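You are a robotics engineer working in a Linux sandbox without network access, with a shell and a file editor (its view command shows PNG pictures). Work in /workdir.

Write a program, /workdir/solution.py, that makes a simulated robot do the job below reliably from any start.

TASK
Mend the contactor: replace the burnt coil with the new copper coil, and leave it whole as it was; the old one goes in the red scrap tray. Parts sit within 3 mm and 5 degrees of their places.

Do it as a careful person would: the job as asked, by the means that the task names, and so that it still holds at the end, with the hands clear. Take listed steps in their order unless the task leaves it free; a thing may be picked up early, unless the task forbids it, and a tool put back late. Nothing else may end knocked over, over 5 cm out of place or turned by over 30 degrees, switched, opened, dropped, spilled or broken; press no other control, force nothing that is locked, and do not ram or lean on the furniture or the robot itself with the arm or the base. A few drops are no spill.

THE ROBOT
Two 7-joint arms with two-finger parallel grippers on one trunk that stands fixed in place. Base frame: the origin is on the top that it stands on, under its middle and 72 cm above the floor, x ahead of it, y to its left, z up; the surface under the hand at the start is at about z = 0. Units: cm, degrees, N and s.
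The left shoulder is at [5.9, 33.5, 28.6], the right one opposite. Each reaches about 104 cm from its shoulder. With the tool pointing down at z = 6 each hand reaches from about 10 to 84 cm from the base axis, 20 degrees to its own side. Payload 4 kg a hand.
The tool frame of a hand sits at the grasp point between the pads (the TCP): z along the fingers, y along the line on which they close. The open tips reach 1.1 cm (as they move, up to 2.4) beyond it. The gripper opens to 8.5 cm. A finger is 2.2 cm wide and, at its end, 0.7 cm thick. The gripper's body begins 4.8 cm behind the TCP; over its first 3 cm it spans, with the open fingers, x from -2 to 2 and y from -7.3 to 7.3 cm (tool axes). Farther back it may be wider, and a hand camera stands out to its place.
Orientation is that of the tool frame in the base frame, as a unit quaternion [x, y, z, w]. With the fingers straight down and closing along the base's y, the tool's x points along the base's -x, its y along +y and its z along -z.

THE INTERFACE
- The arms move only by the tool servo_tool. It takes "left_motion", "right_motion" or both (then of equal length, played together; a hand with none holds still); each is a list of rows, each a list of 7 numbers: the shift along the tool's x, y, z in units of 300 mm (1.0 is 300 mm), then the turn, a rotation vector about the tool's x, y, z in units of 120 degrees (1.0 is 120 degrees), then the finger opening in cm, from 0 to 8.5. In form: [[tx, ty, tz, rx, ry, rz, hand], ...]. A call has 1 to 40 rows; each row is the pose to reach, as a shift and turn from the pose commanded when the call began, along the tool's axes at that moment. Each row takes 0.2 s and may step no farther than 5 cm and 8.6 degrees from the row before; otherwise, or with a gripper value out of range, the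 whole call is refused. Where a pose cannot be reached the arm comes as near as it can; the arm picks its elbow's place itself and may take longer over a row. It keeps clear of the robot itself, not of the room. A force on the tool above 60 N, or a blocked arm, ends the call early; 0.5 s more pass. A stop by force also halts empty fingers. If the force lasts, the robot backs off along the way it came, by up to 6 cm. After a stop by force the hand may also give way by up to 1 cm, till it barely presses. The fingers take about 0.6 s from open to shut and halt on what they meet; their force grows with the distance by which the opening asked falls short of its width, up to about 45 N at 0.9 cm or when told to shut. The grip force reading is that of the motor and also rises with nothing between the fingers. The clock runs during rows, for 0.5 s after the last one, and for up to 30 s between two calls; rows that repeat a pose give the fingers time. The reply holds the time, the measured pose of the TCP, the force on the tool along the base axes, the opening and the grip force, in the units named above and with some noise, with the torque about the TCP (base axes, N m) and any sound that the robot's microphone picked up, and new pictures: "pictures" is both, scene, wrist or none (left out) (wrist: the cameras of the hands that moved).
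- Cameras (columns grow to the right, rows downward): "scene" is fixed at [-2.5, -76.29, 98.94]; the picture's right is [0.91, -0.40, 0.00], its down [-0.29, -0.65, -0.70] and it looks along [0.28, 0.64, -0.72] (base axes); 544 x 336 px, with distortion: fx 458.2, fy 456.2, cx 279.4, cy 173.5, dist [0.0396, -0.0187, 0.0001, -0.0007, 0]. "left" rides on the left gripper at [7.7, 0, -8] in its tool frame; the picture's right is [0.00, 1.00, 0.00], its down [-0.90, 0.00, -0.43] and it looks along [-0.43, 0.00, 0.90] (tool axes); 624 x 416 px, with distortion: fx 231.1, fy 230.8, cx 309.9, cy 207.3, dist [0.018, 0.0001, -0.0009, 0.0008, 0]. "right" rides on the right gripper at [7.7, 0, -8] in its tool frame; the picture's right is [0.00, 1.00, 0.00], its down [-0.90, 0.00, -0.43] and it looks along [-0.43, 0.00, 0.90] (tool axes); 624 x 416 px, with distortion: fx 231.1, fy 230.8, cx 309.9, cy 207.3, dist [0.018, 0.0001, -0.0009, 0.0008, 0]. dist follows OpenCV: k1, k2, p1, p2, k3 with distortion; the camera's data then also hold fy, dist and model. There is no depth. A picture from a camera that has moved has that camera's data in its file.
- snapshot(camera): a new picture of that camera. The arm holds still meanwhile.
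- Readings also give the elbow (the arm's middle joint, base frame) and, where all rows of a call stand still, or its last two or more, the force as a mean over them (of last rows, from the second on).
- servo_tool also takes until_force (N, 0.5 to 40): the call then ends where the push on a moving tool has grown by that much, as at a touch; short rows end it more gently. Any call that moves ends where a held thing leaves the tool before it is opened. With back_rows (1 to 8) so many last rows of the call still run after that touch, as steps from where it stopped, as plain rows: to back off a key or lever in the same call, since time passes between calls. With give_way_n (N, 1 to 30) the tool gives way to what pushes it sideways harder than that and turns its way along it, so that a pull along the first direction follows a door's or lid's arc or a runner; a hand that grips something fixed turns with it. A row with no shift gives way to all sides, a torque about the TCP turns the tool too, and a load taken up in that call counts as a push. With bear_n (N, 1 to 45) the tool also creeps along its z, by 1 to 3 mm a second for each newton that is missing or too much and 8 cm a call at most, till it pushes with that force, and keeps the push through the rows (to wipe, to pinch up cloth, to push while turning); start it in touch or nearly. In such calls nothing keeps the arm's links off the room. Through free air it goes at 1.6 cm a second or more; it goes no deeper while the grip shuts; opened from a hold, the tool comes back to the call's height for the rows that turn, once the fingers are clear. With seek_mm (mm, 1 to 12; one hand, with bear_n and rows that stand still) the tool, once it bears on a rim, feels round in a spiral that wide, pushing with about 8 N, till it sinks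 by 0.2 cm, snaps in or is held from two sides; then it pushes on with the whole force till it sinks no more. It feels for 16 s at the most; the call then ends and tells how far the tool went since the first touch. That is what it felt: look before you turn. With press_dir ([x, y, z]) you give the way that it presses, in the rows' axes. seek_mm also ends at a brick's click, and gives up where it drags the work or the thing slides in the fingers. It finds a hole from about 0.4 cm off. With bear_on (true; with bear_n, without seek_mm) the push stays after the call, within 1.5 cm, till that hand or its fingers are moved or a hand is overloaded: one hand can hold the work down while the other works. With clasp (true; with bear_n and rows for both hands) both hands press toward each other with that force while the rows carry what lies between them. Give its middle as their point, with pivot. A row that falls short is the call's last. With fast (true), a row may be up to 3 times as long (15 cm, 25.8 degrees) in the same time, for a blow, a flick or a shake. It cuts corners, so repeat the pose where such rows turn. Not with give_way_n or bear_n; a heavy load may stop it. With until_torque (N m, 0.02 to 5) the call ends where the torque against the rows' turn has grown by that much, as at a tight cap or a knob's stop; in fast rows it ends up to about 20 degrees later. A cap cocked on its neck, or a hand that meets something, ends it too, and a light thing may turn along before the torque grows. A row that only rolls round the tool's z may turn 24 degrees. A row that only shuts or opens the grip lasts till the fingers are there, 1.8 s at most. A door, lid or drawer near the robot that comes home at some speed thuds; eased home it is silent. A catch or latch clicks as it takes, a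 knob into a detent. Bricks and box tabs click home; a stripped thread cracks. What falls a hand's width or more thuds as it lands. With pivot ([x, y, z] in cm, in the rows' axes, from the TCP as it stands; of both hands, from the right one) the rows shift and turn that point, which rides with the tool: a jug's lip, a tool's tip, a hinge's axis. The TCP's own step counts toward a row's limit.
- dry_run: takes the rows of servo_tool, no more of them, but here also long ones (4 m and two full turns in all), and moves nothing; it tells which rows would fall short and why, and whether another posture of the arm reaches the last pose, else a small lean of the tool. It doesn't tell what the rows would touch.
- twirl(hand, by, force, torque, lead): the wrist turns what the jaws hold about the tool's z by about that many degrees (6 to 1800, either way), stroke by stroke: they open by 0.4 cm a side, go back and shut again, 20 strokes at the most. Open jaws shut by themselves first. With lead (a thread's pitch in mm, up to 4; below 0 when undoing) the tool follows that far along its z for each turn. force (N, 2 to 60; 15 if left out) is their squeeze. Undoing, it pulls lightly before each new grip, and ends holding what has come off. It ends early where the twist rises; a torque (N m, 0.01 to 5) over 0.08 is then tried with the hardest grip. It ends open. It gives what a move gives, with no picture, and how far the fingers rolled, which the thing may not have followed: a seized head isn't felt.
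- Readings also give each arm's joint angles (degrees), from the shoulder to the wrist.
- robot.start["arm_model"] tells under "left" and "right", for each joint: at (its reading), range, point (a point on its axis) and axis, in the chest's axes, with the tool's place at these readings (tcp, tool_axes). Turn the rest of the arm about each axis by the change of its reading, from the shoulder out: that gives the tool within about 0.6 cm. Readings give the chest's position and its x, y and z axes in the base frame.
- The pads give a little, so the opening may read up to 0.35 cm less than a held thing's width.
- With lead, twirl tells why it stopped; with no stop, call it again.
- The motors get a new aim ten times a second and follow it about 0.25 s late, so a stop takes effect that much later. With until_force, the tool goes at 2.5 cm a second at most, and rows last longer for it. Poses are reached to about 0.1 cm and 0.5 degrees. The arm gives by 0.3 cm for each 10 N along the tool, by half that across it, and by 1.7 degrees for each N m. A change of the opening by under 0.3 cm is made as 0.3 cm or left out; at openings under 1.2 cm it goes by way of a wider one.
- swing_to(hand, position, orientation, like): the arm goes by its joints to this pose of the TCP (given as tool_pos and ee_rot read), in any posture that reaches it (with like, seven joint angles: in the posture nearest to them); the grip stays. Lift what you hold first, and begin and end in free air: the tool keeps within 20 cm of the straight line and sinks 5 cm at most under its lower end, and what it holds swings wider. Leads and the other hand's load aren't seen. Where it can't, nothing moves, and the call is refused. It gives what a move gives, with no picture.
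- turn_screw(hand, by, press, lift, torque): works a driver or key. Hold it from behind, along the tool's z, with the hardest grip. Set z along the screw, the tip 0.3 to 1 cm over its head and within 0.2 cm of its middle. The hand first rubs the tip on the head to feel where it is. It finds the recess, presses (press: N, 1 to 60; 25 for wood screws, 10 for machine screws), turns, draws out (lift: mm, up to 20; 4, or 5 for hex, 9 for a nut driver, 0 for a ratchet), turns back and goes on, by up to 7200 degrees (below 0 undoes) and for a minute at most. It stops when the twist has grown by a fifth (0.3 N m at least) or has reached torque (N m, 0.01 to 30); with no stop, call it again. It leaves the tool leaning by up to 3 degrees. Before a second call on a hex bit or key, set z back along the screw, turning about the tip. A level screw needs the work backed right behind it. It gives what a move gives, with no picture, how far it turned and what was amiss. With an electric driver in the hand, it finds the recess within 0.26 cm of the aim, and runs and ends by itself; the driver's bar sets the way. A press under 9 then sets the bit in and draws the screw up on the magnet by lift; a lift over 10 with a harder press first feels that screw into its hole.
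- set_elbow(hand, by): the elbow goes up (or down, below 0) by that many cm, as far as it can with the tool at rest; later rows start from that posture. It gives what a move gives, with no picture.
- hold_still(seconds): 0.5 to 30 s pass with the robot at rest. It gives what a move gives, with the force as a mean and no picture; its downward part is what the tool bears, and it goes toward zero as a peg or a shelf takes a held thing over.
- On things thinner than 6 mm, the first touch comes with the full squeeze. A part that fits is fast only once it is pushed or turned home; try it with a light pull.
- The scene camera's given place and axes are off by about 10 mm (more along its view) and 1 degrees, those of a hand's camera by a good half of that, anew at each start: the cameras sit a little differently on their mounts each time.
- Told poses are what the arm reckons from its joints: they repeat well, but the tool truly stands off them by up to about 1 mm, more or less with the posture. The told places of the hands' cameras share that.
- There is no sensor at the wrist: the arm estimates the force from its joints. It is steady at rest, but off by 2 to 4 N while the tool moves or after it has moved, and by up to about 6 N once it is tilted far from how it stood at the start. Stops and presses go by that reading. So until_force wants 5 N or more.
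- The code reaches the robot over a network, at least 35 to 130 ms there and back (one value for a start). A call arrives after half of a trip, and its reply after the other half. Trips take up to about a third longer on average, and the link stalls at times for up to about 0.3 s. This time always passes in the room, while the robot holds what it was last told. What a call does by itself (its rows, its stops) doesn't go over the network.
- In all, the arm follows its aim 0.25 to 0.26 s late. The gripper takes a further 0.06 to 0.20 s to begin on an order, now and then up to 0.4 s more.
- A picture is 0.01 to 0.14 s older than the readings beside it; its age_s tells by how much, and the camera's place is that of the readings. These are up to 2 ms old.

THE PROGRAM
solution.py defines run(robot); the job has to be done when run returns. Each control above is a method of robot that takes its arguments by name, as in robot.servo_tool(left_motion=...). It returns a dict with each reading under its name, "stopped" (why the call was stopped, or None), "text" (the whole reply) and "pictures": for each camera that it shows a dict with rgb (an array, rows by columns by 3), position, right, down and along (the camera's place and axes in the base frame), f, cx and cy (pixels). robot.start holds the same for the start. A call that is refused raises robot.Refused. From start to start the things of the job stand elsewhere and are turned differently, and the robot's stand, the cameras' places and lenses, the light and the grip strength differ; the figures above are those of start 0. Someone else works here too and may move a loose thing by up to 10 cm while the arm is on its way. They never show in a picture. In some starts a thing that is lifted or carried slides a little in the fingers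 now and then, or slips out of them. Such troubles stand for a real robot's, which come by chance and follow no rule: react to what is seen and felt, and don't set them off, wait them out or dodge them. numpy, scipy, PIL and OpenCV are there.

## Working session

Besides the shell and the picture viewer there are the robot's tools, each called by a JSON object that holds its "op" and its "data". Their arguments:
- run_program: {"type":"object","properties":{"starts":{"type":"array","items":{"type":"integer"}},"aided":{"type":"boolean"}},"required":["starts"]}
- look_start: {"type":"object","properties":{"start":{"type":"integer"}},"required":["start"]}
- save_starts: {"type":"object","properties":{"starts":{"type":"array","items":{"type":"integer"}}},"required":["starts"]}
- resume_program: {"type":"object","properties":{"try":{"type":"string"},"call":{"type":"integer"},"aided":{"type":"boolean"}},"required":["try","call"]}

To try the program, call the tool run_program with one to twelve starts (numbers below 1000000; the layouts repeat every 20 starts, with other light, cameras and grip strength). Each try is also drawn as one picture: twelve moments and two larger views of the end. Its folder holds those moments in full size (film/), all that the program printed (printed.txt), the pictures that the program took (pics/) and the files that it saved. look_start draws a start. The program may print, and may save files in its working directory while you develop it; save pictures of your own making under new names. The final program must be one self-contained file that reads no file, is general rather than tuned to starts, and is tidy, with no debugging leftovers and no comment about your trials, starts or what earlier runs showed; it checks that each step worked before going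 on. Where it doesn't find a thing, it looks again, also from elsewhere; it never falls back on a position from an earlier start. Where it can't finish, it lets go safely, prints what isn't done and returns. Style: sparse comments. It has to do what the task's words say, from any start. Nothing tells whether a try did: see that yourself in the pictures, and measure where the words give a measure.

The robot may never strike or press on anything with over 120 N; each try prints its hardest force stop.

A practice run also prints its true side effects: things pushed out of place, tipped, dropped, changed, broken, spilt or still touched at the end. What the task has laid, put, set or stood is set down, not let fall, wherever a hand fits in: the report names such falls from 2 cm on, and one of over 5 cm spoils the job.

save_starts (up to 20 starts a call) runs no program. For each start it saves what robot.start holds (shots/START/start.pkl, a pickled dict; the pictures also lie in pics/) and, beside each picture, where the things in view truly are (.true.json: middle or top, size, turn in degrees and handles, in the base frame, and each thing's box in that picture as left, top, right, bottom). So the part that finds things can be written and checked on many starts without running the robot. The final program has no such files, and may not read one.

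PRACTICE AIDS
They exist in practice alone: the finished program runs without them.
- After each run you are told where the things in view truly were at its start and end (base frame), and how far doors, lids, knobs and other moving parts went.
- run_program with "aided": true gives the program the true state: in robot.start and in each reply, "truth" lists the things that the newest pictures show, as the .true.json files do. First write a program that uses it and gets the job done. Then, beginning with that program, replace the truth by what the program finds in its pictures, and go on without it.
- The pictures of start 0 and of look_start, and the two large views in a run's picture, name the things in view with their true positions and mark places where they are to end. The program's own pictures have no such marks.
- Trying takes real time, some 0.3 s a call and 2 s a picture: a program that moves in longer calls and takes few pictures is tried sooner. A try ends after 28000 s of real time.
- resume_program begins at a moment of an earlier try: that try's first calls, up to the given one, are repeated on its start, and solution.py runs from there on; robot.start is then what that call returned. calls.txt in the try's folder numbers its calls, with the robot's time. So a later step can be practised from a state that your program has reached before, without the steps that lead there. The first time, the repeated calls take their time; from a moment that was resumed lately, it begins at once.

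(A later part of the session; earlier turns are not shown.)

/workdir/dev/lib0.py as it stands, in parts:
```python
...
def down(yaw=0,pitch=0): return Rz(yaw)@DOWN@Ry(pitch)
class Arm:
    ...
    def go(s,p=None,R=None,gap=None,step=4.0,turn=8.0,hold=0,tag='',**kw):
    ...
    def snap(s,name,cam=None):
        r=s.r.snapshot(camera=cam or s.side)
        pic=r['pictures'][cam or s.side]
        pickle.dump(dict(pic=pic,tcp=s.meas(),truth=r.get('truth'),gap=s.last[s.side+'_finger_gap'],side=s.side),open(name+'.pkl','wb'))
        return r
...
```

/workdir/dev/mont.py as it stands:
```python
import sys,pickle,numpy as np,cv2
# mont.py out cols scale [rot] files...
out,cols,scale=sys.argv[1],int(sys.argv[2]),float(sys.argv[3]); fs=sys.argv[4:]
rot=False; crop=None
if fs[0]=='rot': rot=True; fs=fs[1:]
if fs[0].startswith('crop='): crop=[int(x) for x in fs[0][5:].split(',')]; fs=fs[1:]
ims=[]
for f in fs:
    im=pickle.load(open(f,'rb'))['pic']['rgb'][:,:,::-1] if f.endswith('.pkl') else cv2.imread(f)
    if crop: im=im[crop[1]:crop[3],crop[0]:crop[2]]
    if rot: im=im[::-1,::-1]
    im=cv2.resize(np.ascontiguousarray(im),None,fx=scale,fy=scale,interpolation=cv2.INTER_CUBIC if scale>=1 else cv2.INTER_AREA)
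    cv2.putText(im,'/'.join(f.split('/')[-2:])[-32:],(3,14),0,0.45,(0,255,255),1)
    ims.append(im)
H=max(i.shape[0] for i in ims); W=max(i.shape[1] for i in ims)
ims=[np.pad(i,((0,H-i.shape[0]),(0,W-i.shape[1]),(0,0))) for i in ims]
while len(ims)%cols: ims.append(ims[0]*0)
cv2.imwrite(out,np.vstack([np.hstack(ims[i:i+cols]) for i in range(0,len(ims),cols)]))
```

```bash
cd /workdir; d=runs/004_start0; head -32 $d/printed.txt | cut -c1-220; python3 dev/mont.py v/a.png 3 1.9 crop=150,60,470,330 $d/grip.pkl $d/pulled.pkl $d/lifted.pkl $d/o1.pkl $d/o2.pkl $d/o3.pkl $d/o4.pkl $d/o5.pkl
```

```text
 t=1.9 right p [35.23 -0.01 16.96] cmd [35.3  0.  17. ] rot [-0.11  0.    0.  ] F [0.5, -0.3, -0.9] T [0.02, -0.02, 0.16] gap 8.51 gf 0.0 elb [40.9, -30.61, 51.99] stop None
 t=3.7 right p [35.24 -0.02  9.28] cmd [35.3  0.   9.3] rot [0.   0.   0.11] F [0.5, -0.1, 1.3] T [0.02, -0.01, 0.1] gap 7.52 gf 0.0 elb [43.01, -29.4, 48.21] stop None
grip t=5.4 right p [35.21  0.01  9.32] cmd [35.3  0.   9.3] rot [0.11 0.   0.11] F [-0.1, 0.1, 1.1] T [0.22, -0.18, 0.18] gap 5.6 gf 44.3 elb [43.01, -29.41, 48.31] stop None
pull t=6.6 right p [35.21  0.01  9.32] cmd [35.3  0.   9.5] rot [0.11 0.   0.11] F [0.3, 0.8, -5.5] T [0.22, -0.12, 0.16] gap 5.6 gf 45.1 elb [43.01, -29.41, 48.31] stop None
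pull t=7.8 right p [35.21  0.01  9.32] cmd [35.3  0.   9.7] rot [0.11 0.   0.11] F [0.4, 1.0, -11.4] T [0.25, -0.16, 0.1] gap 5.6 gf 44.9 elb [43.01, -29.41, 48.31] stop None
pull t=8.9 right p [35.21  0.    9.33] cmd [35.3  0.   9.9] rot [0.23 0.   0.11] F [0.6, 1.9, -17.6] T [-0.07, -0.19, 0.05] gap 5.6 gf 44.7 elb [43.01, -29.41, 48.31] stop None
pull t=10.1 right p [35.19 -0.03  9.34] cmd [35.3  0.  10.1] rot [0.11 0.   0.11] F [1.3, 0.9, -22.5] T [-0.01, -0.13, 0.07] gap 5.6 gf 44.5 elb [43.01, -29.41, 48.31] stop None
pull t=11.2 right p [35.18 -0.02  9.77] cmd [35.3  0.  10.3] rot [0.11 0.   0.11] F [-0.5, -0.4, -15.6] T [-0.14, -0.14, -0.12] gap 5.6 gf 45.1 elb [42.9, -29.49, 48.59] stop None
pull t=12.4 right p [35.26  0.01 10.48] cmd [35.3  0.  10.5] rot [0.11 0.   0.11] F [-0.6, 1.0, -4.5] T [-0.11, -0.15, 0.07] gap 5.6 gf 44.9 elb [42.72, -29.6, 48.99] stop None
   text ['heard: pop']
pull t=13.5 right p [35.27 -0.   10.61] cmd [35.3  0.  10.7] rot [0.11 0.   0.11] F [0.1, 0.6, -3.9] T [0.02, -0.1, 0.05] gap 5.6 gf 45.2 elb [42.58, -29.7, 48.99] stop None
pull t=14.7 right p [35.25  0.02 10.84] cmd [35.3  0.  10.9] rot [0.11 0.   0.11] F [0.4, 0.1, -3.2] T [0.1, -0.05, 0.0] gap 5.6 gf 44.5 elb [42.59, -29.71, 49.2] stop None
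pull t=15.8 right p [35.26  0.04 11.04] cmd [35.3  0.  11.1] rot [0.11 0.   0.11] F [0.1, 0.7, -3.8] T [0.03, -0.08, -0.02] gap 5.6 gf 44.2 elb [42.5, -29.68, 49.31] stop None
pull t=17.0 right p [35.21 -0.02 11.2 ] cmd [35.3  0.  11.3] rot [0.11 0.   0.11] F [-0.1, 0.0, -3.9] T [0.13, -0.06, -0.04] gap 5.6 gf 44.6 elb [42.5, -29.79, 49.41] stop None
pull t=18.1 right p [35.23 -0.02 11.44] cmd [35.3  0.  11.5] rot [0.11 0.   0.11] F [-0.1, -0.2, -5.4] T [0.13, -0.07, 0.01] gap 5.6 gf 45.6 elb [42.39, -29.8, 49.5] stop None
pull t=19.3 right p [35.23 -0.02 11.65] cmd [35.3  0.  11.7] rot [0.11 0.   0.11] F [0.3, 0.0, -4.6] T [0.09, 0.03, 0.05] gap 5.6 gf 45.5 elb [42.31, -29.89, 49.61] stop None
 t=22.0 right p [35.29 -0.03 19.02] cmd [35.3  0.  19. ] rot [0.11 0.   0.11] F [-0.2, 0.2, -3.2] T [-0.16, -0.11, 0.02] gap 5.6 gf 44.8 elb [40.19, -31.01, 53.02] stop None
      {'name': 'new copper coil', 'centre': [34.7, 23.2, 2.5], 'size': [4.4, 3.8, 3.2], 'yaw': 24.0, 'tilt': 0, 'foot_top_z': [0.9, 4.1]}
      {'name': 'contactor head', 'centre': [35.4, 0.0, 17.7], 'size': [5.6, 7.6, 6.8], 'yaw': -90.0, 'tilt': 0, 'foot_top_z': [14.3, 21.1]}
      {'name': 'burnt coil', 'centre': [35.3, 0.0, 5.0], 'size': [4.4, 3.8, 3.2], 'yaw': -90.0, 'tilt': 0, 'foot_top_z': [3.4, 6.6]}
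      {'name': 'contactor base', 'centre': [35.3, 0.0, 3.3], 'size': [15.0, 12.4, 4.7], 'yaw': -90.0, 'tilt': 0, 'foot_top_z': [0.9, 5.6]}
 t=24.4 right p [ 38.24 -13.52  18.98] cmd [ 38.3 -13.5  19. ] rot [0.11 0.   0.11] F [-1.0, 0.7, -4.3] T [-0.21, -0.19, -0.09] gap 5.6 gf 44.5 elb [38.2, -44.82, 52.99] stop None
 t=26.7 left p [35.29  5.97 15.97] cmd [35.3  6.  16. ] rot [ 0.09  0.   -0.13] F [0.4, -0.2, 1.5] T [0.06, 0.12, 0.12] gap 8.51 gf 0.1 elb [26.2, 34.8, 65.5] stop None
      {'name': 'new copper coil', 'centre': [34.7, 23.2, 2.5], 'size': [4.4, 3.8, 3.2], 'yaw': 24.0, 'tilt': 0, 'foot_top_z': [0.9, 4.1]}
      {'name': 'return spring', 'centre': [35.3, 0.0, 7.2], 'size': [2.8, 2.8, 2.0], 'yaw': -90.0, 'tilt': 0, 'foot_top_z': [6.2, 8.2]}
      {'name': 'contactor head', 'centre': [38.3, -13.5, 17.7], 'size': [5.6, 7.6, 6.8], 'yaw': -90.0, 'tilt': 0, 'foot_top_z': [14.3, 21.1]}
      {'name': 'burnt coil', 'centre': [35.3, 0.0, 5.0], 'size': [4.4, 3.8, 3.2], 'yaw': -90.0, 'tilt': 0, 'foot_top_z': [3.4, 6.6]}
      {'name': 'contactor base', 'centre': [35.3, 0.0, 3.3], 'size': [15.0, 12.4, 4.7], 'yaw': -90.0, 'tilt': 0, 'foot_top_z': [0.9, 5.6]}
 t=28.9 right p [ 38.28 -13.51   6.93] cmd [ 38.3 -13.5   7. ] rot [0.11 0.   0.11] F [-0.7, 0.1, -3.3] T [-0.13, -0.08, 0.1] gap 5.6 gf 44.4 elb [42.39, -43.29, 47.0] stop None
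 t=30.9 right p [ 38.27 -13.46   5.6 ] cmd [ 38.3 -13.5   4.5] rot [0.11 0.   0.11] F [-0.2, -0.5, -3.8] T [-0.01, -0.24, 0.05] gap 5.6 gf 44.6 elb [42.81, -43.0, 46.3] stop stopped in row 7 (right hand): the force on th
   TEXT stopped in row 7 (right hand): the force on the tool changed by as much as was asked; the commanded pose now lies on the row's line, as far along as the tool got
 t=32.3 right p [ 38.28 -13.45   5.62] cmd [ 38.27 -13.46   5.6 ] rot [0. 0. 0.] F [-0.2, -0.5, -3.8] T [-0.01, -0.22, 0.05] gap 5.6 gf 45.3 elb [42.8, -43.12, 46.31] stop None
```

View /workdir/v/a.png

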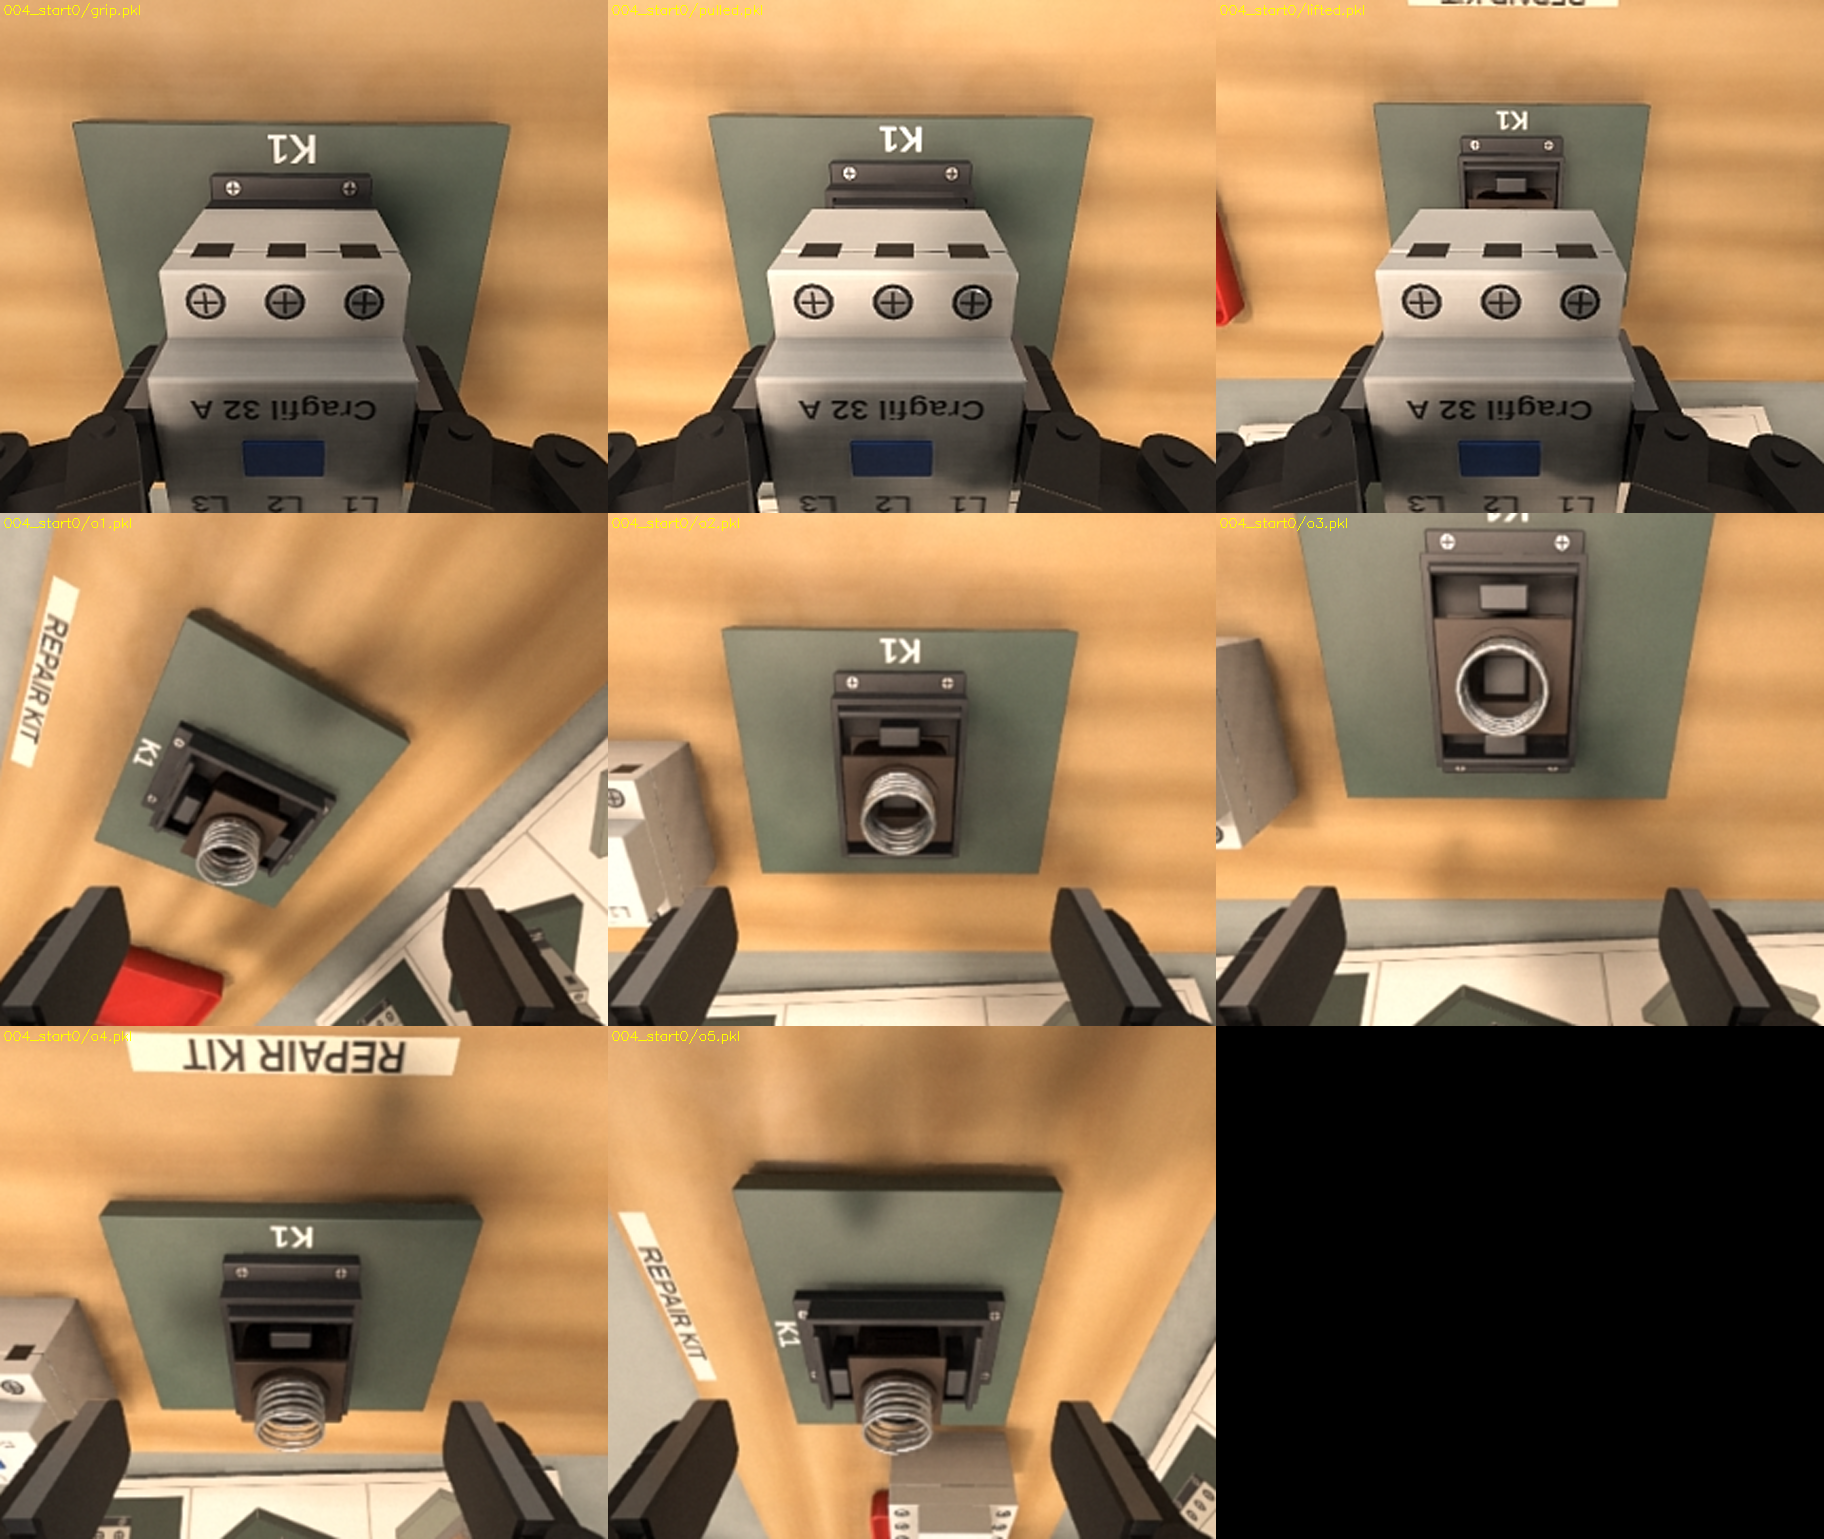

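```bash
cd /workdir; cat >> dev/lib0.py <<'EOF'
def tr(r):
    for x in r.get('truth') or []:
        if 'centre' in x and not any(k in x['name'] for k in('board','leaflet','tray','ferr','base')): print('     ',x['name'],x['centre'],x['yaw'],x['tilt'],x['foot_top_z'])
EOF
cat > dev/e3.py <<'EOF'
def run(robot):
    L=Arm(robot,'left'); Rr=Arm(robot,'right')
    h=np.array([35.3,0,0]); c=np.array([34.7,23.2,0])
    L.go(h+[0,0,14],down(),gap=5)
    L.go(h+[0,0,9.2],step=1.5,hold=2); L.snap('s_pre')
    L.go(gap=2.6,hold=3,tag='grip'); tr(L.snap('s_grip'))
    for k in range(1,5): L.go(h+[0,0,9.2+0.2*k],hold=2)
    L.go(h+[0,0,12],step=1,hold=2); tr(L.snap('s_up'))
    sp=h+[2,13,0]
    L.go(sp+[0,0,12],step=3,hold=2)
    L.go(sp+[0,0,4.5],step=2,hold=2); tr(L.snap('s_low'))
    L.go(sp+[0,0,3.5],step=0.2,until_force=6)
    L.go(gap=4.5,hold=2); tr(L.snap('s_parked'))
    L.go(sp+[0,0,8],hold=2); tr(L.snap('s_parked2'))
    L.go(sp+[0,0,12])
    L.go(h+[0,0,12],gap=6,hold=2); L.snap('b_above')
    L.go(h+[0,0,7.3],step=1.5,hold=2); L.snap('b_pre')
    L.go(gap=0,hold=3,tag='grip'); tr(L.snap('b_grip'))
    for k in range(1,7): L.go(h+[0,0,7.3+0.2*k],hold=2)
    L.go(h+[0,0,13],step=1,hold=2); tr(L.snap('b_up'))
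    L.go([37.8,-25,13],step=3,hold=2); L.snap('b_tray')
    L.go([37.8,-25,6],step=3,hold=2)
    L.go([37.8,-25,4.5],step=0.2,until_force=6)
    L.go(gap=6,hold=2); tr(L.snap('b_parked'))
    L.go([37.8,-25,14],step=3,hold=2); tr(L.snap('b_parked2'))
    L.go(h+[0,0,14],down(),gap=8.5)
    L.go(h+[0,0,10],hold=2); L.snap('e1')
    L.go(h+[7,0,9],hold=2); L.snap('e2')
    L.go(h+[-4,0,9],down(0,-20),hold=2); L.snap('e3')
    L.go(h+[0,0,11],down(-45,0))
    L.go(h+[0,4,9],down(-90,-25),hold=2); L.snap('e4')
    L.go(h+[0,0,12],down(0,0))
    L.go(c+[0,0,12],down(24-90),gap=6.5)
    L.go(c+[0,0,4.8],step=2,hold=2);L.snap('n_pre')
    L.go(gap=0,hold=3,tag='grip'); tr(L.snap('n_grip'))
    L.go(c+[0,0,12],step=2)
    L.go(h+[0,0,12],down(0),hold=2); tr(L.snap('n_above'))
    L.go(h+[0,0,10.2],step=1,hold=2); tr(L.snap('n_above2'))
    L.go(h+[0,0,7.0],step=0.2,until_force=8); tr(L.snap('n_in'))
EOF
cat dev/lib0.py dev/e3.py > solution.py
```

```text
(no output)
```

{"op": "resume_program", "data": {"try": "runs/004_start0", "call": 36, "aided": true}}

```text
start 0: the program ran to its end; ended at 121 s after 65 calls; force stops 0; side effects: ct coil is still touched; picture: runs/005_start0/film.png
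truly, at the start (base frame, cm): new copper coil middle [34.7, 23.2, 2.5], turned 24.0 degrees; contactor head middle [35.3, 0.0, 8.0], turned -90.0 degrees; red scrap tray top [37.8, -25.0, 1.3], turned -90.0 degrees; red scrap tray middle [37.8, -25.0, 2.0], turned -90.0 degrees; contactor base middle [35.3, 0.0, 3.3], turned -90.0 degrees; contactor leaflet middle [62.1, -0.6, 13.3], turned -87.0 degrees; repair kit board middle [35.8, 0.0, 0.5], turned -90.0 degrees; spares board middle [42.2, -25.0, 70.5], turned -90.0 degrees; ferrules middle [43.0, -32.8, 71.7], turned 0.0 degrees
truly, at the end (base frame, cm): new copper coil middle [35.3, 0.0, 5.0], turned 90.0 degrees; return spring middle [37.3, 13.0, 1.9], turned -90.0 degrees; contactor head middle [38.4, -13.5, 4.3], turned -90.0 degrees; burnt coil middle [37.7, -24.3, 2.9], turned -95.0 degrees; red scrap tray top [37.8, -25.0, 1.3], turned -90.0 degrees; contactor base middle [35.3, 0.0, 3.3], turned -90.0 degrees; repair kit board middle [35.8, 0.0, 0.5], turned -90.0 degrees; red scrap tray middle [37.8, -25.0, 2.0], turned -90.0 degrees; contactor leaflet middle [62.1, -0.6, 13.3], turned -87.0 degrees
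0.15 0.45 0.4 ] F [0.9, -2.7, 0.2] T [0.43, 0.16, -0.11] gap 6.53 gf 0.1 elb [32.11, 52.01, 55.59] stop None
   text ['stops so far: 1']
 t=109.2 left p [34.23 23.19  5.34] cmd [34.7 23.2  4.8] rot [0.57 0.45 0.24] F [2.1, 0.0, 0.0] T [0.18, 0.25, 0.06] gap 6.53 gf 0.1 elb [36.69, 50.2, 51.6] stop None
   text ['stops so far: 1']
grip t=111.0 left p [34.25 23.19  5.36] cmd [34.7 23.2  4.8] rot [0.5  0.36 0.24] F [2.1, 0.1, -0.2] T [0.12, 0.25, 0.0] gap 4.4 gf 44.5 elb [36.7, 50.3, 51.69] stop None
   text ['stops so far: 1']
      new copper coil [34.3, 23.0, 2.5] 24.0 0 [0.9, 4.1]
      return spring [37.3, 13.0, 1.9] -90.0 0 [0.9, 2.9]
      contactor head [38.4, -13.5, 4.3] -90.0 0 [0.9, 7.7]
 t=112.4 left p [34.27 23.1  12.61] cmd [34.7 23.2 12. ] rot [0.5  0.36 0.24] F [2.1, -1.6, -1.0] T [0.45, 0.35, -0.1] gap 4.4 gf 44.6 elb [32.11, 51.7, 55.79] stop None
   text ['stops so far: 1']
 t=115.1 left p [35.14 -0.11 12.37] cmd [35.3  0.  12. ] rot [0.11 0.34 0.34] F [-0.1, 0.4, -0.2] T [0.22, 0.09, 0.08] gap 4.4 gf 45.0 elb [35.4, 27.59, 58.21] stop None
   text ['stops so far: 1']
      new copper coil [35.3, -0.1, 9.5] 90.0 0 [7.9, 11.1]
      return spring [37.3, 13.0, 1.9] -90.0 0 [0.9, 2.9]
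      contactor head [38.4, -13.5, 4.3] -90.0 0 [0.9, 7.7]
      burnt coil [37.7, -24.3, 2.9] -95.0 0 [1.3, 4.5]
 t=116.6 left p [34.98 -0.08 10.58] cmd [35.3  0.  10.2] rot [0.34 0.34 0.34] F [1.9, -1.0, 2.9] T [0.23, 0.34, 0.18] gap 4.4 gf 44.0 elb [35.99, 26.9, 57.4] stop None
   text ['stops so far: 1']
      new copper coil [35.2, -0.1, 7.7] 90.0 0 [6.1, 9.4]
      return spring [37.3, 13.0, 1.9] -90.0 0 [0.9, 2.9]
      contactor head [38.4, -13.5, 4.3] -90.0 0 [0.9, 7.7]
      burnt coil [37.7, -24.3, 2.9] -95.0 0 [1.3, 4.5]
 t=120.7 left p [35.09 -0.03  7.86] cmd [35.3  0.   7. ] rot [0.34 0.34 0.23] F [1.6, -0.5, 1.5] T [0.23, 0.29, -0.15] gap 4.4 gf 44.5 elb [37.02, 26.01, 56.18] stop stopped in row 16 (left hand): the force on the tool changed by as much as was asked; the commanded pose now lies on the row's line, as far along as the tool got
   TEXT stops so far: 1 | stopped in row 16 (left hand): the force on the tool changed by as much as was asked; the commanded pose now lies on the row's line, as far along as the tool got
      new copper coil [35.3, 0.0, 5.0] 90.0 0 [3.4, 6.6]
      return spring [37.3, 13.0, 1.9] -90.0 0 [0.9, 2.9]
      contactor head [38.4, -13.5, 4.3] -90.0 0 [0.9, 7.7]
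      burnt coil [37.7, -24.3, 2.9] -95.0 0 [1.3, 4.5]
```

```bash
cd /workdir; d=runs/005_start0; grep -v "contactor head\|stops so far: 1'" $d/printed.txt | head -90| cut -c1-250; python3 dev/mont.py v/a.png 4 1.5 crop=150,60,470,330 $d/{s_pre,s_grip,s_up,s_low,s_parked,s_parked2,b_above,b_pre,b_grip,b_up,b_parked2,e1,e2,e3,e4,n_pre,n_grip,n_above,n_above2,n_in}.pkl
```

```text
 t=47.5 left p [35.21 -0.08 13.98] cmd [35.3  0.  14. ] rot [ 0.11 -0.34  0.23] F [1.2, -0.2, -1.2] T [0.06, 0.31, -0.05] gap 5.04 gf 0.0 elb [32.4, 26.89, 60.81] stop None
 t=49.2 left p [35.3  -0.01  9.17] cmd [35.3  0.   9.2] rot [ 0.   -0.34  0.11] F [1.4, -2.2, 0.0] T [0.35, 0.31, -0.03] gap 5.04 gf 0.1 elb [34.2, 25.21, 58.89] stop None
grip t=51.2 left p [35.29  0.    9.16] cmd [35.3  0.   9.2] rot [ 0.   -0.34  0.11] F [1.6, -2.2, 0.3] T [0.36, 0.33, -0.01] gap 2.75 gf 15.8 elb [34.2, 25.21, 58.89] stop None
      new copper coil [34.7, 23.2, 2.5] 24.0 0 [0.9, 4.1]
      return spring [35.3, 0.0, 7.2] -90.0 0 [6.2, 8.2]
      burnt coil [35.3, 0.0, 5.0] -90.0 0 [3.4, 6.6]
 t=52.5 left p [35.29 -0.    9.35] cmd [35.3  0.   9.4] rot [ 0.   -0.34  0.11] F [1.8, -1.4, -1.5] T [0.37, 0.33, -0.13] gap 2.75 gf 16.5 elb [34.08, 25.3, 59.01] stop None
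 t=53.6 left p [35.3  -0.01  9.53] cmd [35.3  0.   9.6] rot [ 0.   -0.34  0.11] F [1.5, -1.3, -1.9] T [0.33, 0.2, -0.08] gap 2.75 gf 15.7 elb [34.0, 25.42, 59.0] stop None
 t=54.7 left p [35.29 -0.01  9.74] cmd [35.3  0.   9.8] rot [ 0.   -0.34  0.11] F [1.5, -1.0, -1.7] T [0.24, 0.25, -0.04] gap 2.75 gf 16.5 elb [33.9, 25.4, 59.11] stop None
 t=55.9 left p [35.29 -0.02  9.93] cmd [35.3  0.  10. ] rot [ 0.   -0.34  0.11] F [1.9, -1.1, -1.4] T [0.3, 0.29, -0.04] gap 2.75 gf 16.5 elb [33.89, 25.47, 59.2] stop None
 t=57.2 left p [35.27 -0.04 11.96] cmd [35.3  0.  12. ] rot [ 0.   -0.34  0.11] F [2.4, -0.6, -2.3] T [0.11, 0.28, 0.0] gap 2.75 gf 15.4 elb [33.09, 26.22, 60.11] stop None
      new copper coil [34.7, 23.2, 2.5] 24.0 0 [0.9, 4.1]
      return spring [35.3, 0.0, 10.0] -90.0 0 [9.0, 11.0]
      burnt coil [35.3, 0.0, 5.0] -90.0 0 [3.4, 6.6]
 t=59.2 left p [37.31 12.98 11.95] cmd [37.3 13.  12. ] rot [ 0.   -0.34  0.11] F [1.0, -2.8, 1.5] T [0.7, 0.25, 0.05] gap 2.75 gf 16.4 elb [30.31, 36.4, 62.8] stop None
 t=61.0 left p [37.3  12.98  4.52] cmd [37.3 13.   4.5] rot [ 0.   -0.34  0.11] F [0.3, -1.8, 1.3] T [0.4, 0.03, 0.05] gap 2.75 gf 16.5 elb [34.6, 33.1, 59.52] stop None
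      new copper coil [34.7, 23.2, 2.5] 24.0 0 [0.9, 4.1]
      return spring [37.3, 13.0, 2.6] -90.0 0 [1.6, 3.6]
      burnt coil [35.3, 0.0, 5.0] -90.0 0 [3.4, 6.6]
 t=62.8 left p [37.35 12.99  3.84] cmd [37.3 13.   3.5] rot [ 0.   -0.34  0.11] F [0.4, -2.0, 1.3] T [0.28, -0.04, 0.07] gap 2.75 gf 16.4 elb [35.0, 32.8, 59.1] stop stopped in row 5 (left hand): the force on the tool changed by as much as was asked;
   TEXT stopped in row 5 (left hand): the force on the tool changed by as much as was asked; the commanded pose now lies on the row's line, as far along as the tool got
 t=64.2 left p [37.35 12.99  3.84] cmd [37.35 12.99  3.84] rot [0. 0. 0.] F [0.6, -2.1, 1.0] T [0.28, -0.04, 0.07] gap 4.48 gf 0.2 elb [35.0, 32.8, 59.1] stop None
      new copper coil [34.7, 23.2, 2.5] 24.0 0 [0.9, 4.1]
      return spring [37.3, 13.0, 1.9] -90.0 0 [0.9, 2.9]
      burnt coil [35.3, 0.0, 5.0] -90.0 0 [3.4, 6.6]
 t=65.6 left p [37.23 12.97  8.04] cmd [37.3 13.   8. ] rot [0. 0. 0.] F [0.6, -1.3, 0.2] T [0.23, 0.06, 0.01] gap 4.48 gf 0.1 elb [32.49, 34.8, 61.2] stop None
      new copper coil [34.7, 23.2, 2.5] 24.0 0 [0.9, 4.1]
      return spring [37.3, 13.0, 1.9] -90.0 0 [0.9, 2.9]
      burnt coil [35.3, 0.0, 5.0] -90.0 0 [3.4, 6.6]
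 t=66.6 left p [37.27 13.04 11.99] cmd [37.3 13.  12. ] rot [ 0.   -0.11 -0.  ] F [-0.2, -0.4, -0.1] T [0.19, -0.1, -0.11] gap 4.48 gf 0.2 elb [30.2, 36.38, 62.9] stop None
 t=68.3 left p [35.24 -0.03 11.94] cmd [35.3  0.  12. ] rot [-0.    0.11  0.  ] F [0.6, 0.2, 1.0] T [0.1, 0.2, 0.03] gap 6.0 gf 0.1 elb [32.9, 26.09, 60.2] stop None
 t=70.1 left p [35.24 -0.02  7.26] cmd [35.3  0.   7.3] rot [ 0.   -0.11 -0.  ] F [-0.3, 0.5, 2.2] T [-0.02, -0.07, 0.07] gap 6.0 gf 0.0 elb [34.6, 24.29, 58.2] stop None
grip t=72.1 left p [35.24 -0.03  7.27] cmd [35.3  0.   7.3] rot [ 0.   -0.11 -0.  ] F [-0.2, 0.4, 2.7] T [0.0, -0.04, 0.07] gap 4.35 gf 44.2 elb [34.6, 24.29, 58.2] stop None
      new copper coil [34.7, 23.2, 2.5] 24.0 0 [0.9, 4.1]
      return spring [37.3, 13.0, 1.9] -90.0 0 [0.9, 2.9]
      burnt coil [35.3, 0.0, 5.0] -90.0 0 [3.4, 6.6]
 t=73.3 left p [35.25 -0.04  7.46] cmd [35.3  0.   7.5] rot [ 0.   -0.11 -0.  ] F [-0.3, 0.5, 0.1] T [-0.11, -0.12, 0.05] gap 4.35 gf 44.3 elb [34.61, 24.4, 58.3] stop None
 t=74.5 left p [35.26 -0.04  7.62] cmd [35.3  0.   7.7] rot [ 0.   -0.11 -0.  ] F [-0.3, 0.3, -1.6] T [0.01, 0.03, 0.13] gap 4.35 gf 44.8 elb [34.5, 24.39, 58.3] stop None
 t=75.6 left p [35.23 -0.04  7.89] cmd [35.3  0.   7.9] rot [ 0.   -0.11 -0.  ] F [-0.1, -0.4, -1.9] T [0.22, -0.02, 0.08] gap 4.35 gf 44.4 elb [34.38, 24.49, 58.49] stop None
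 t=76.8 left p [35.24 -0.05  8.07] cmd [35.3  0.   8.1] rot [ 0.   -0.11 -0.  ] F [0.1, -0.8, -2.5] T [0.27, 0.06, 0.09] gap 4.35 gf 44.0 elb [34.29, 24.6, 58.6] stop None
 t=77.9 left p [35.22 -0.04  8.23] cmd [35.3  0.   8.3] rot [ 0.   -0.11 -0.  ] F [0.1, -0.8, -2.8] T [0.16, -0.03, -0.05] gap 4.35 gf 44.8 elb [34.3, 24.69, 58.59] stop None
 t=79.1 left p [35.24 -0.04  8.47] cmd [35.3  0.   8.5] rot [ 0.   -0.11 -0.  ] F [0.4, -0.7, -2.0] T [0.07, 0.14, -0.01] gap 4.35 gf 44.7 elb [34.22, 24.8, 58.82] stop None
 t=81.0 left p [35.24 -0.02 13.02] cmd [35.3  0.  13. ] rot [ 0.   -0.11 -0.  ] F [1.1, -1.6, -2.2] T [0.34, 0.29, -0.16] gap 4.35 gf 45.4 elb [32.49, 26.52, 60.71] stop None
      new copper coil [34.7, 23.2, 2.5] 24.0 0 [0.9, 4.1]
      return spring [37.3, 13.0, 1.9] -90.0 0 [0.9, 2.9]
      burnt coil [35.2, 0.0, 10.7] -90.0 0 [9.1, 12.3]
 t=83.4 left p [ 37.86 -23.98  12.08] cmd [ 37.8 -25.   13. ] rot [-3.66 -0.81 -1.96] F [-0.9, 21.0, -14.7] T [-2.73, -0.73, -1.38] gap 4.35 gf 44.8 elb [32.99, 8.39, 49.5] stop None
 t=85.3 left p [ 37.86 -24.37   9.66] cmd [ 37.8 -25.    6. ] rot [-3.43  0.34 -1.16] F [1.9, 10.6, 1.2] T [-1.89, 0.48, -0.73] gap 4.35 gf 44.8 elb [37.09, 8.8, 43.38] stop None
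 t=86.5 left p [ 37.69 -24.44   9.2 ] cmd [ 37.8 -25.    4.5] rot [-0.46 -0.   -0.23] F [1.7, 2.5, 0.1] T [-0.33, 0.17, -0.26] gap 4.35 gf 44.2 elb [35.99, 7.11, 42.68] stop None
 t=87.8 left p [ 37.72 -24.47   9.24] cmd [ 37.8 -25.    4.5] rot [-0.46 -0.   -0.35] F [1.5, 2.5, 0.3] T [-0.28, 0.14, -0.22] gap 6.08 gf 0.1 elb [35.92, 7.01, 42.69] stop None
      new copper coil [34.7, 23.2, 2.5] 24.0 0 [0.9, 4.1]
      burnt coil [37.7, -24.3, 2.9] -95.0 0 [1.3, 4.5]
 t=90.1 left p [ 36.84 -23.05  10.77] cmd [ 37.8 -25.   14. ] rot [ 4.59  2.76 -0.9 ] F [1.6, 5.5, -1.6] T [-0.68, 0.19, -0.17] gap 6.08 gf 0.0 elb [34.81, 5.7, 42.59] stop stopped in row 6 (left hand): the arm was blocked (hand on the other arm); th
   TEXT stops so far: 1 | stopped in row 6 (left hand): the arm was blocked (hand on the other arm); the commanded pose is now the measured one
      new copper coil [34.7, 23.2, 2.5] 24.0 0 [0.9, 4.1]
      burnt coil [37.7, -24.3, 2.9] -95.0 0 [1.3, 4.5]
 t=92.7 left p [35.06 -0.15 14.41] cmd [35.3  0.  14. ] rot [0.34 0.46 0.57] F [1.9, -2.0, 1.0] T [0.41, 0.31, -0.07] gap 8.51 gf 0.1 elb [39.2, 29.59, 54.29] stop None
 t=93.9 left p [35.06 -0.21 10.35] cmd [35.3  0.  10. ] rot [0.34 0.46 0.57] F [0.6, -0.8, 0.0] T [0.21, 0.11, -0.12] gap 8.51 gf 0.1 elb [40.31, 28.6, 52.5] stop None
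 t=95.3 left p [42.02 -0.1   9.28] cmd [42.3  0.   9. ] rot [0.34 0.57 0.57] F [0.8, 0.3, 1.1] T [-0.02, 0.18, 0.1] gap 8.51 gf 0.2 elb [42.2, 29.7, 49.78] stop None
 t=97.0 left p [31.   -0.21  9.39] cmd [31.3  0.   9. ] rot [0.35 0.3  0.64] F [2.2, -0.5, 0.3] T [0.18, 0.38, -0.11] gap 8.51 gf 0.0 elb [27.61, 19.22, 62.0] stop None
 t=99.0 left p [35.09 -0.18 11.43] cmd [35.3  0.  11. ] rot [0.52 0.65 0.33] F [0.3, -0.6, -0.4] T [0.24, 0.11, -0.05] gap 8.51 gf 0.0 elb [38.51, 28.22, 55.01] stop None
 t=101.3 left p [34.95  3.8   9.4 ] cmd [35.3  4.   9. ] rot [0.17 0.12 0.55] F [-0.2, -2.9, -0.4] T [0.43, -0.04, 0.22] gap 8.51 gf 0.0 elb [40.29, 45.3, 49.71] stop None
 t=105.1 left p [35.11 -0.05 12.39] cmd [35.3  0.  12. ] rot [0.46 0.46 0.34] F [0.7, 0.1, -1.4] T [0.17, 0.17, -0.15] gap 8.51 gf 0.1 elb [35.59, 27.49, 58.0] stop None
 t=107.4 left p [34.34 23.16 12.56] cmd [34.7 23.2 12. ] rot [0.15 0.45 0.4 ] F [0.9, -2.7, 0.2] T [0.43, 0.16, -0.11] gap 6.53 gf 0.1 elb [32.11, 52.01, 55.59] stop None
 t=109.2 left p [34.23 23.19  5.34] cmd [34.7 23.2  4.8] rot [0.57 0.45 0.24] F [2.1, 0.0, 0.0] T [0.18, 0.25, 0.06] gap 6.53 gf 0.1 elb [36.69, 50.2, 51.6] stop None
grip t=111.0 left p [34.25 23.19  5.36] cmd [34.7 23.2  4.8] rot [0.5  0.36 0.24] F [2.1, 0.1, -0.2] T [0.12, 0.25, 0.0] gap 4.4 gf 44.5 elb [36.7, 50.3, 51.69] stop None
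      new copper coil [34.3, 23.0, 2.5] 24.0 0 [0.9, 4.1]
      return spring [37.3, 13.0, 1.9] -90.0 0 [0.9, 2.9]
 t=112.4 left p [34.27 23.1  12.61] cmd [34.7 23.2 12. ] rot [0.5  0.36 0.24] F [2.1, -1.6, -1.0] T [0.45, 0.35, -0.1] gap 4.4 gf 44.6 elb [32.11, 51.7, 55.79] stop None
 t=115.1 left p [35.14 -0.11 12.37] cmd [35.3  0.  12. ] rot [0.11 0.34 0.34] F [-0.1, 0.4, -0.2] T [0.22, 0.09, 0.08] gap 4.4 gf 45.0 elb [35.4, 27.59, 58.21] stop None
      new copper coil [35.3, -0.1, 9.5] 90.0 0 [7.9, 11.1]
      return spring [37.3, 13.0, 1.9] -90.0 0 [0.9, 2.9]
      burnt coil [37.7, -24.3, 2.9] -95.0 0 [1.3, 4.5]
 t=116.6 left p [34.98 -0.08 10.58] cmd [35.3  0.  10.2] rot [0.34 0.34 0.34] F [1.9, -1.0, 2.9] T [0.23, 0.34, 0.18] gap 4.4 gf 44.0 elb [35.99, 26.9, 57.4] stop None
      new copper coil [35.2, -0.1, 7.7] 90.0 0 [6.1, 9.4]
      return spring [37.3, 13.0, 1.9] -90.0 0 [0.9, 2.9]
      burnt coil [37.7, -24.3, 2.9] -95.0 0 [1.3, 4.5]
 t=120.7 left p [35.09 -0.03  7.86] cmd [35.3  0.   7. ] rot [0.34 0.34 0.23] F [1.6, -0.5, 1.5] T [0.23, 0.29, -0.15] gap 4.4 gf 44.5 elb [37.02, 26.01, 56.18] stop stopped in row 16 (left hand): the force on the tool changed by as much as was asked
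   TEXT stops so far: 1 | stopped in row 16 (left hand): the force on the tool changed by as much as was asked; the commanded pose now lies on the row's line, as far along as the tool got
      new copper coil [35.3, 0.0, 5.0] 90.0 0 [3.4, 6.6]
      return spring [37.3, 13.0, 1.9] -90.0 0 [0.9, 2.9]
      burnt coil [37.7, -24.3, 2.9] -95.0 0 [1.3, 4.5]
```

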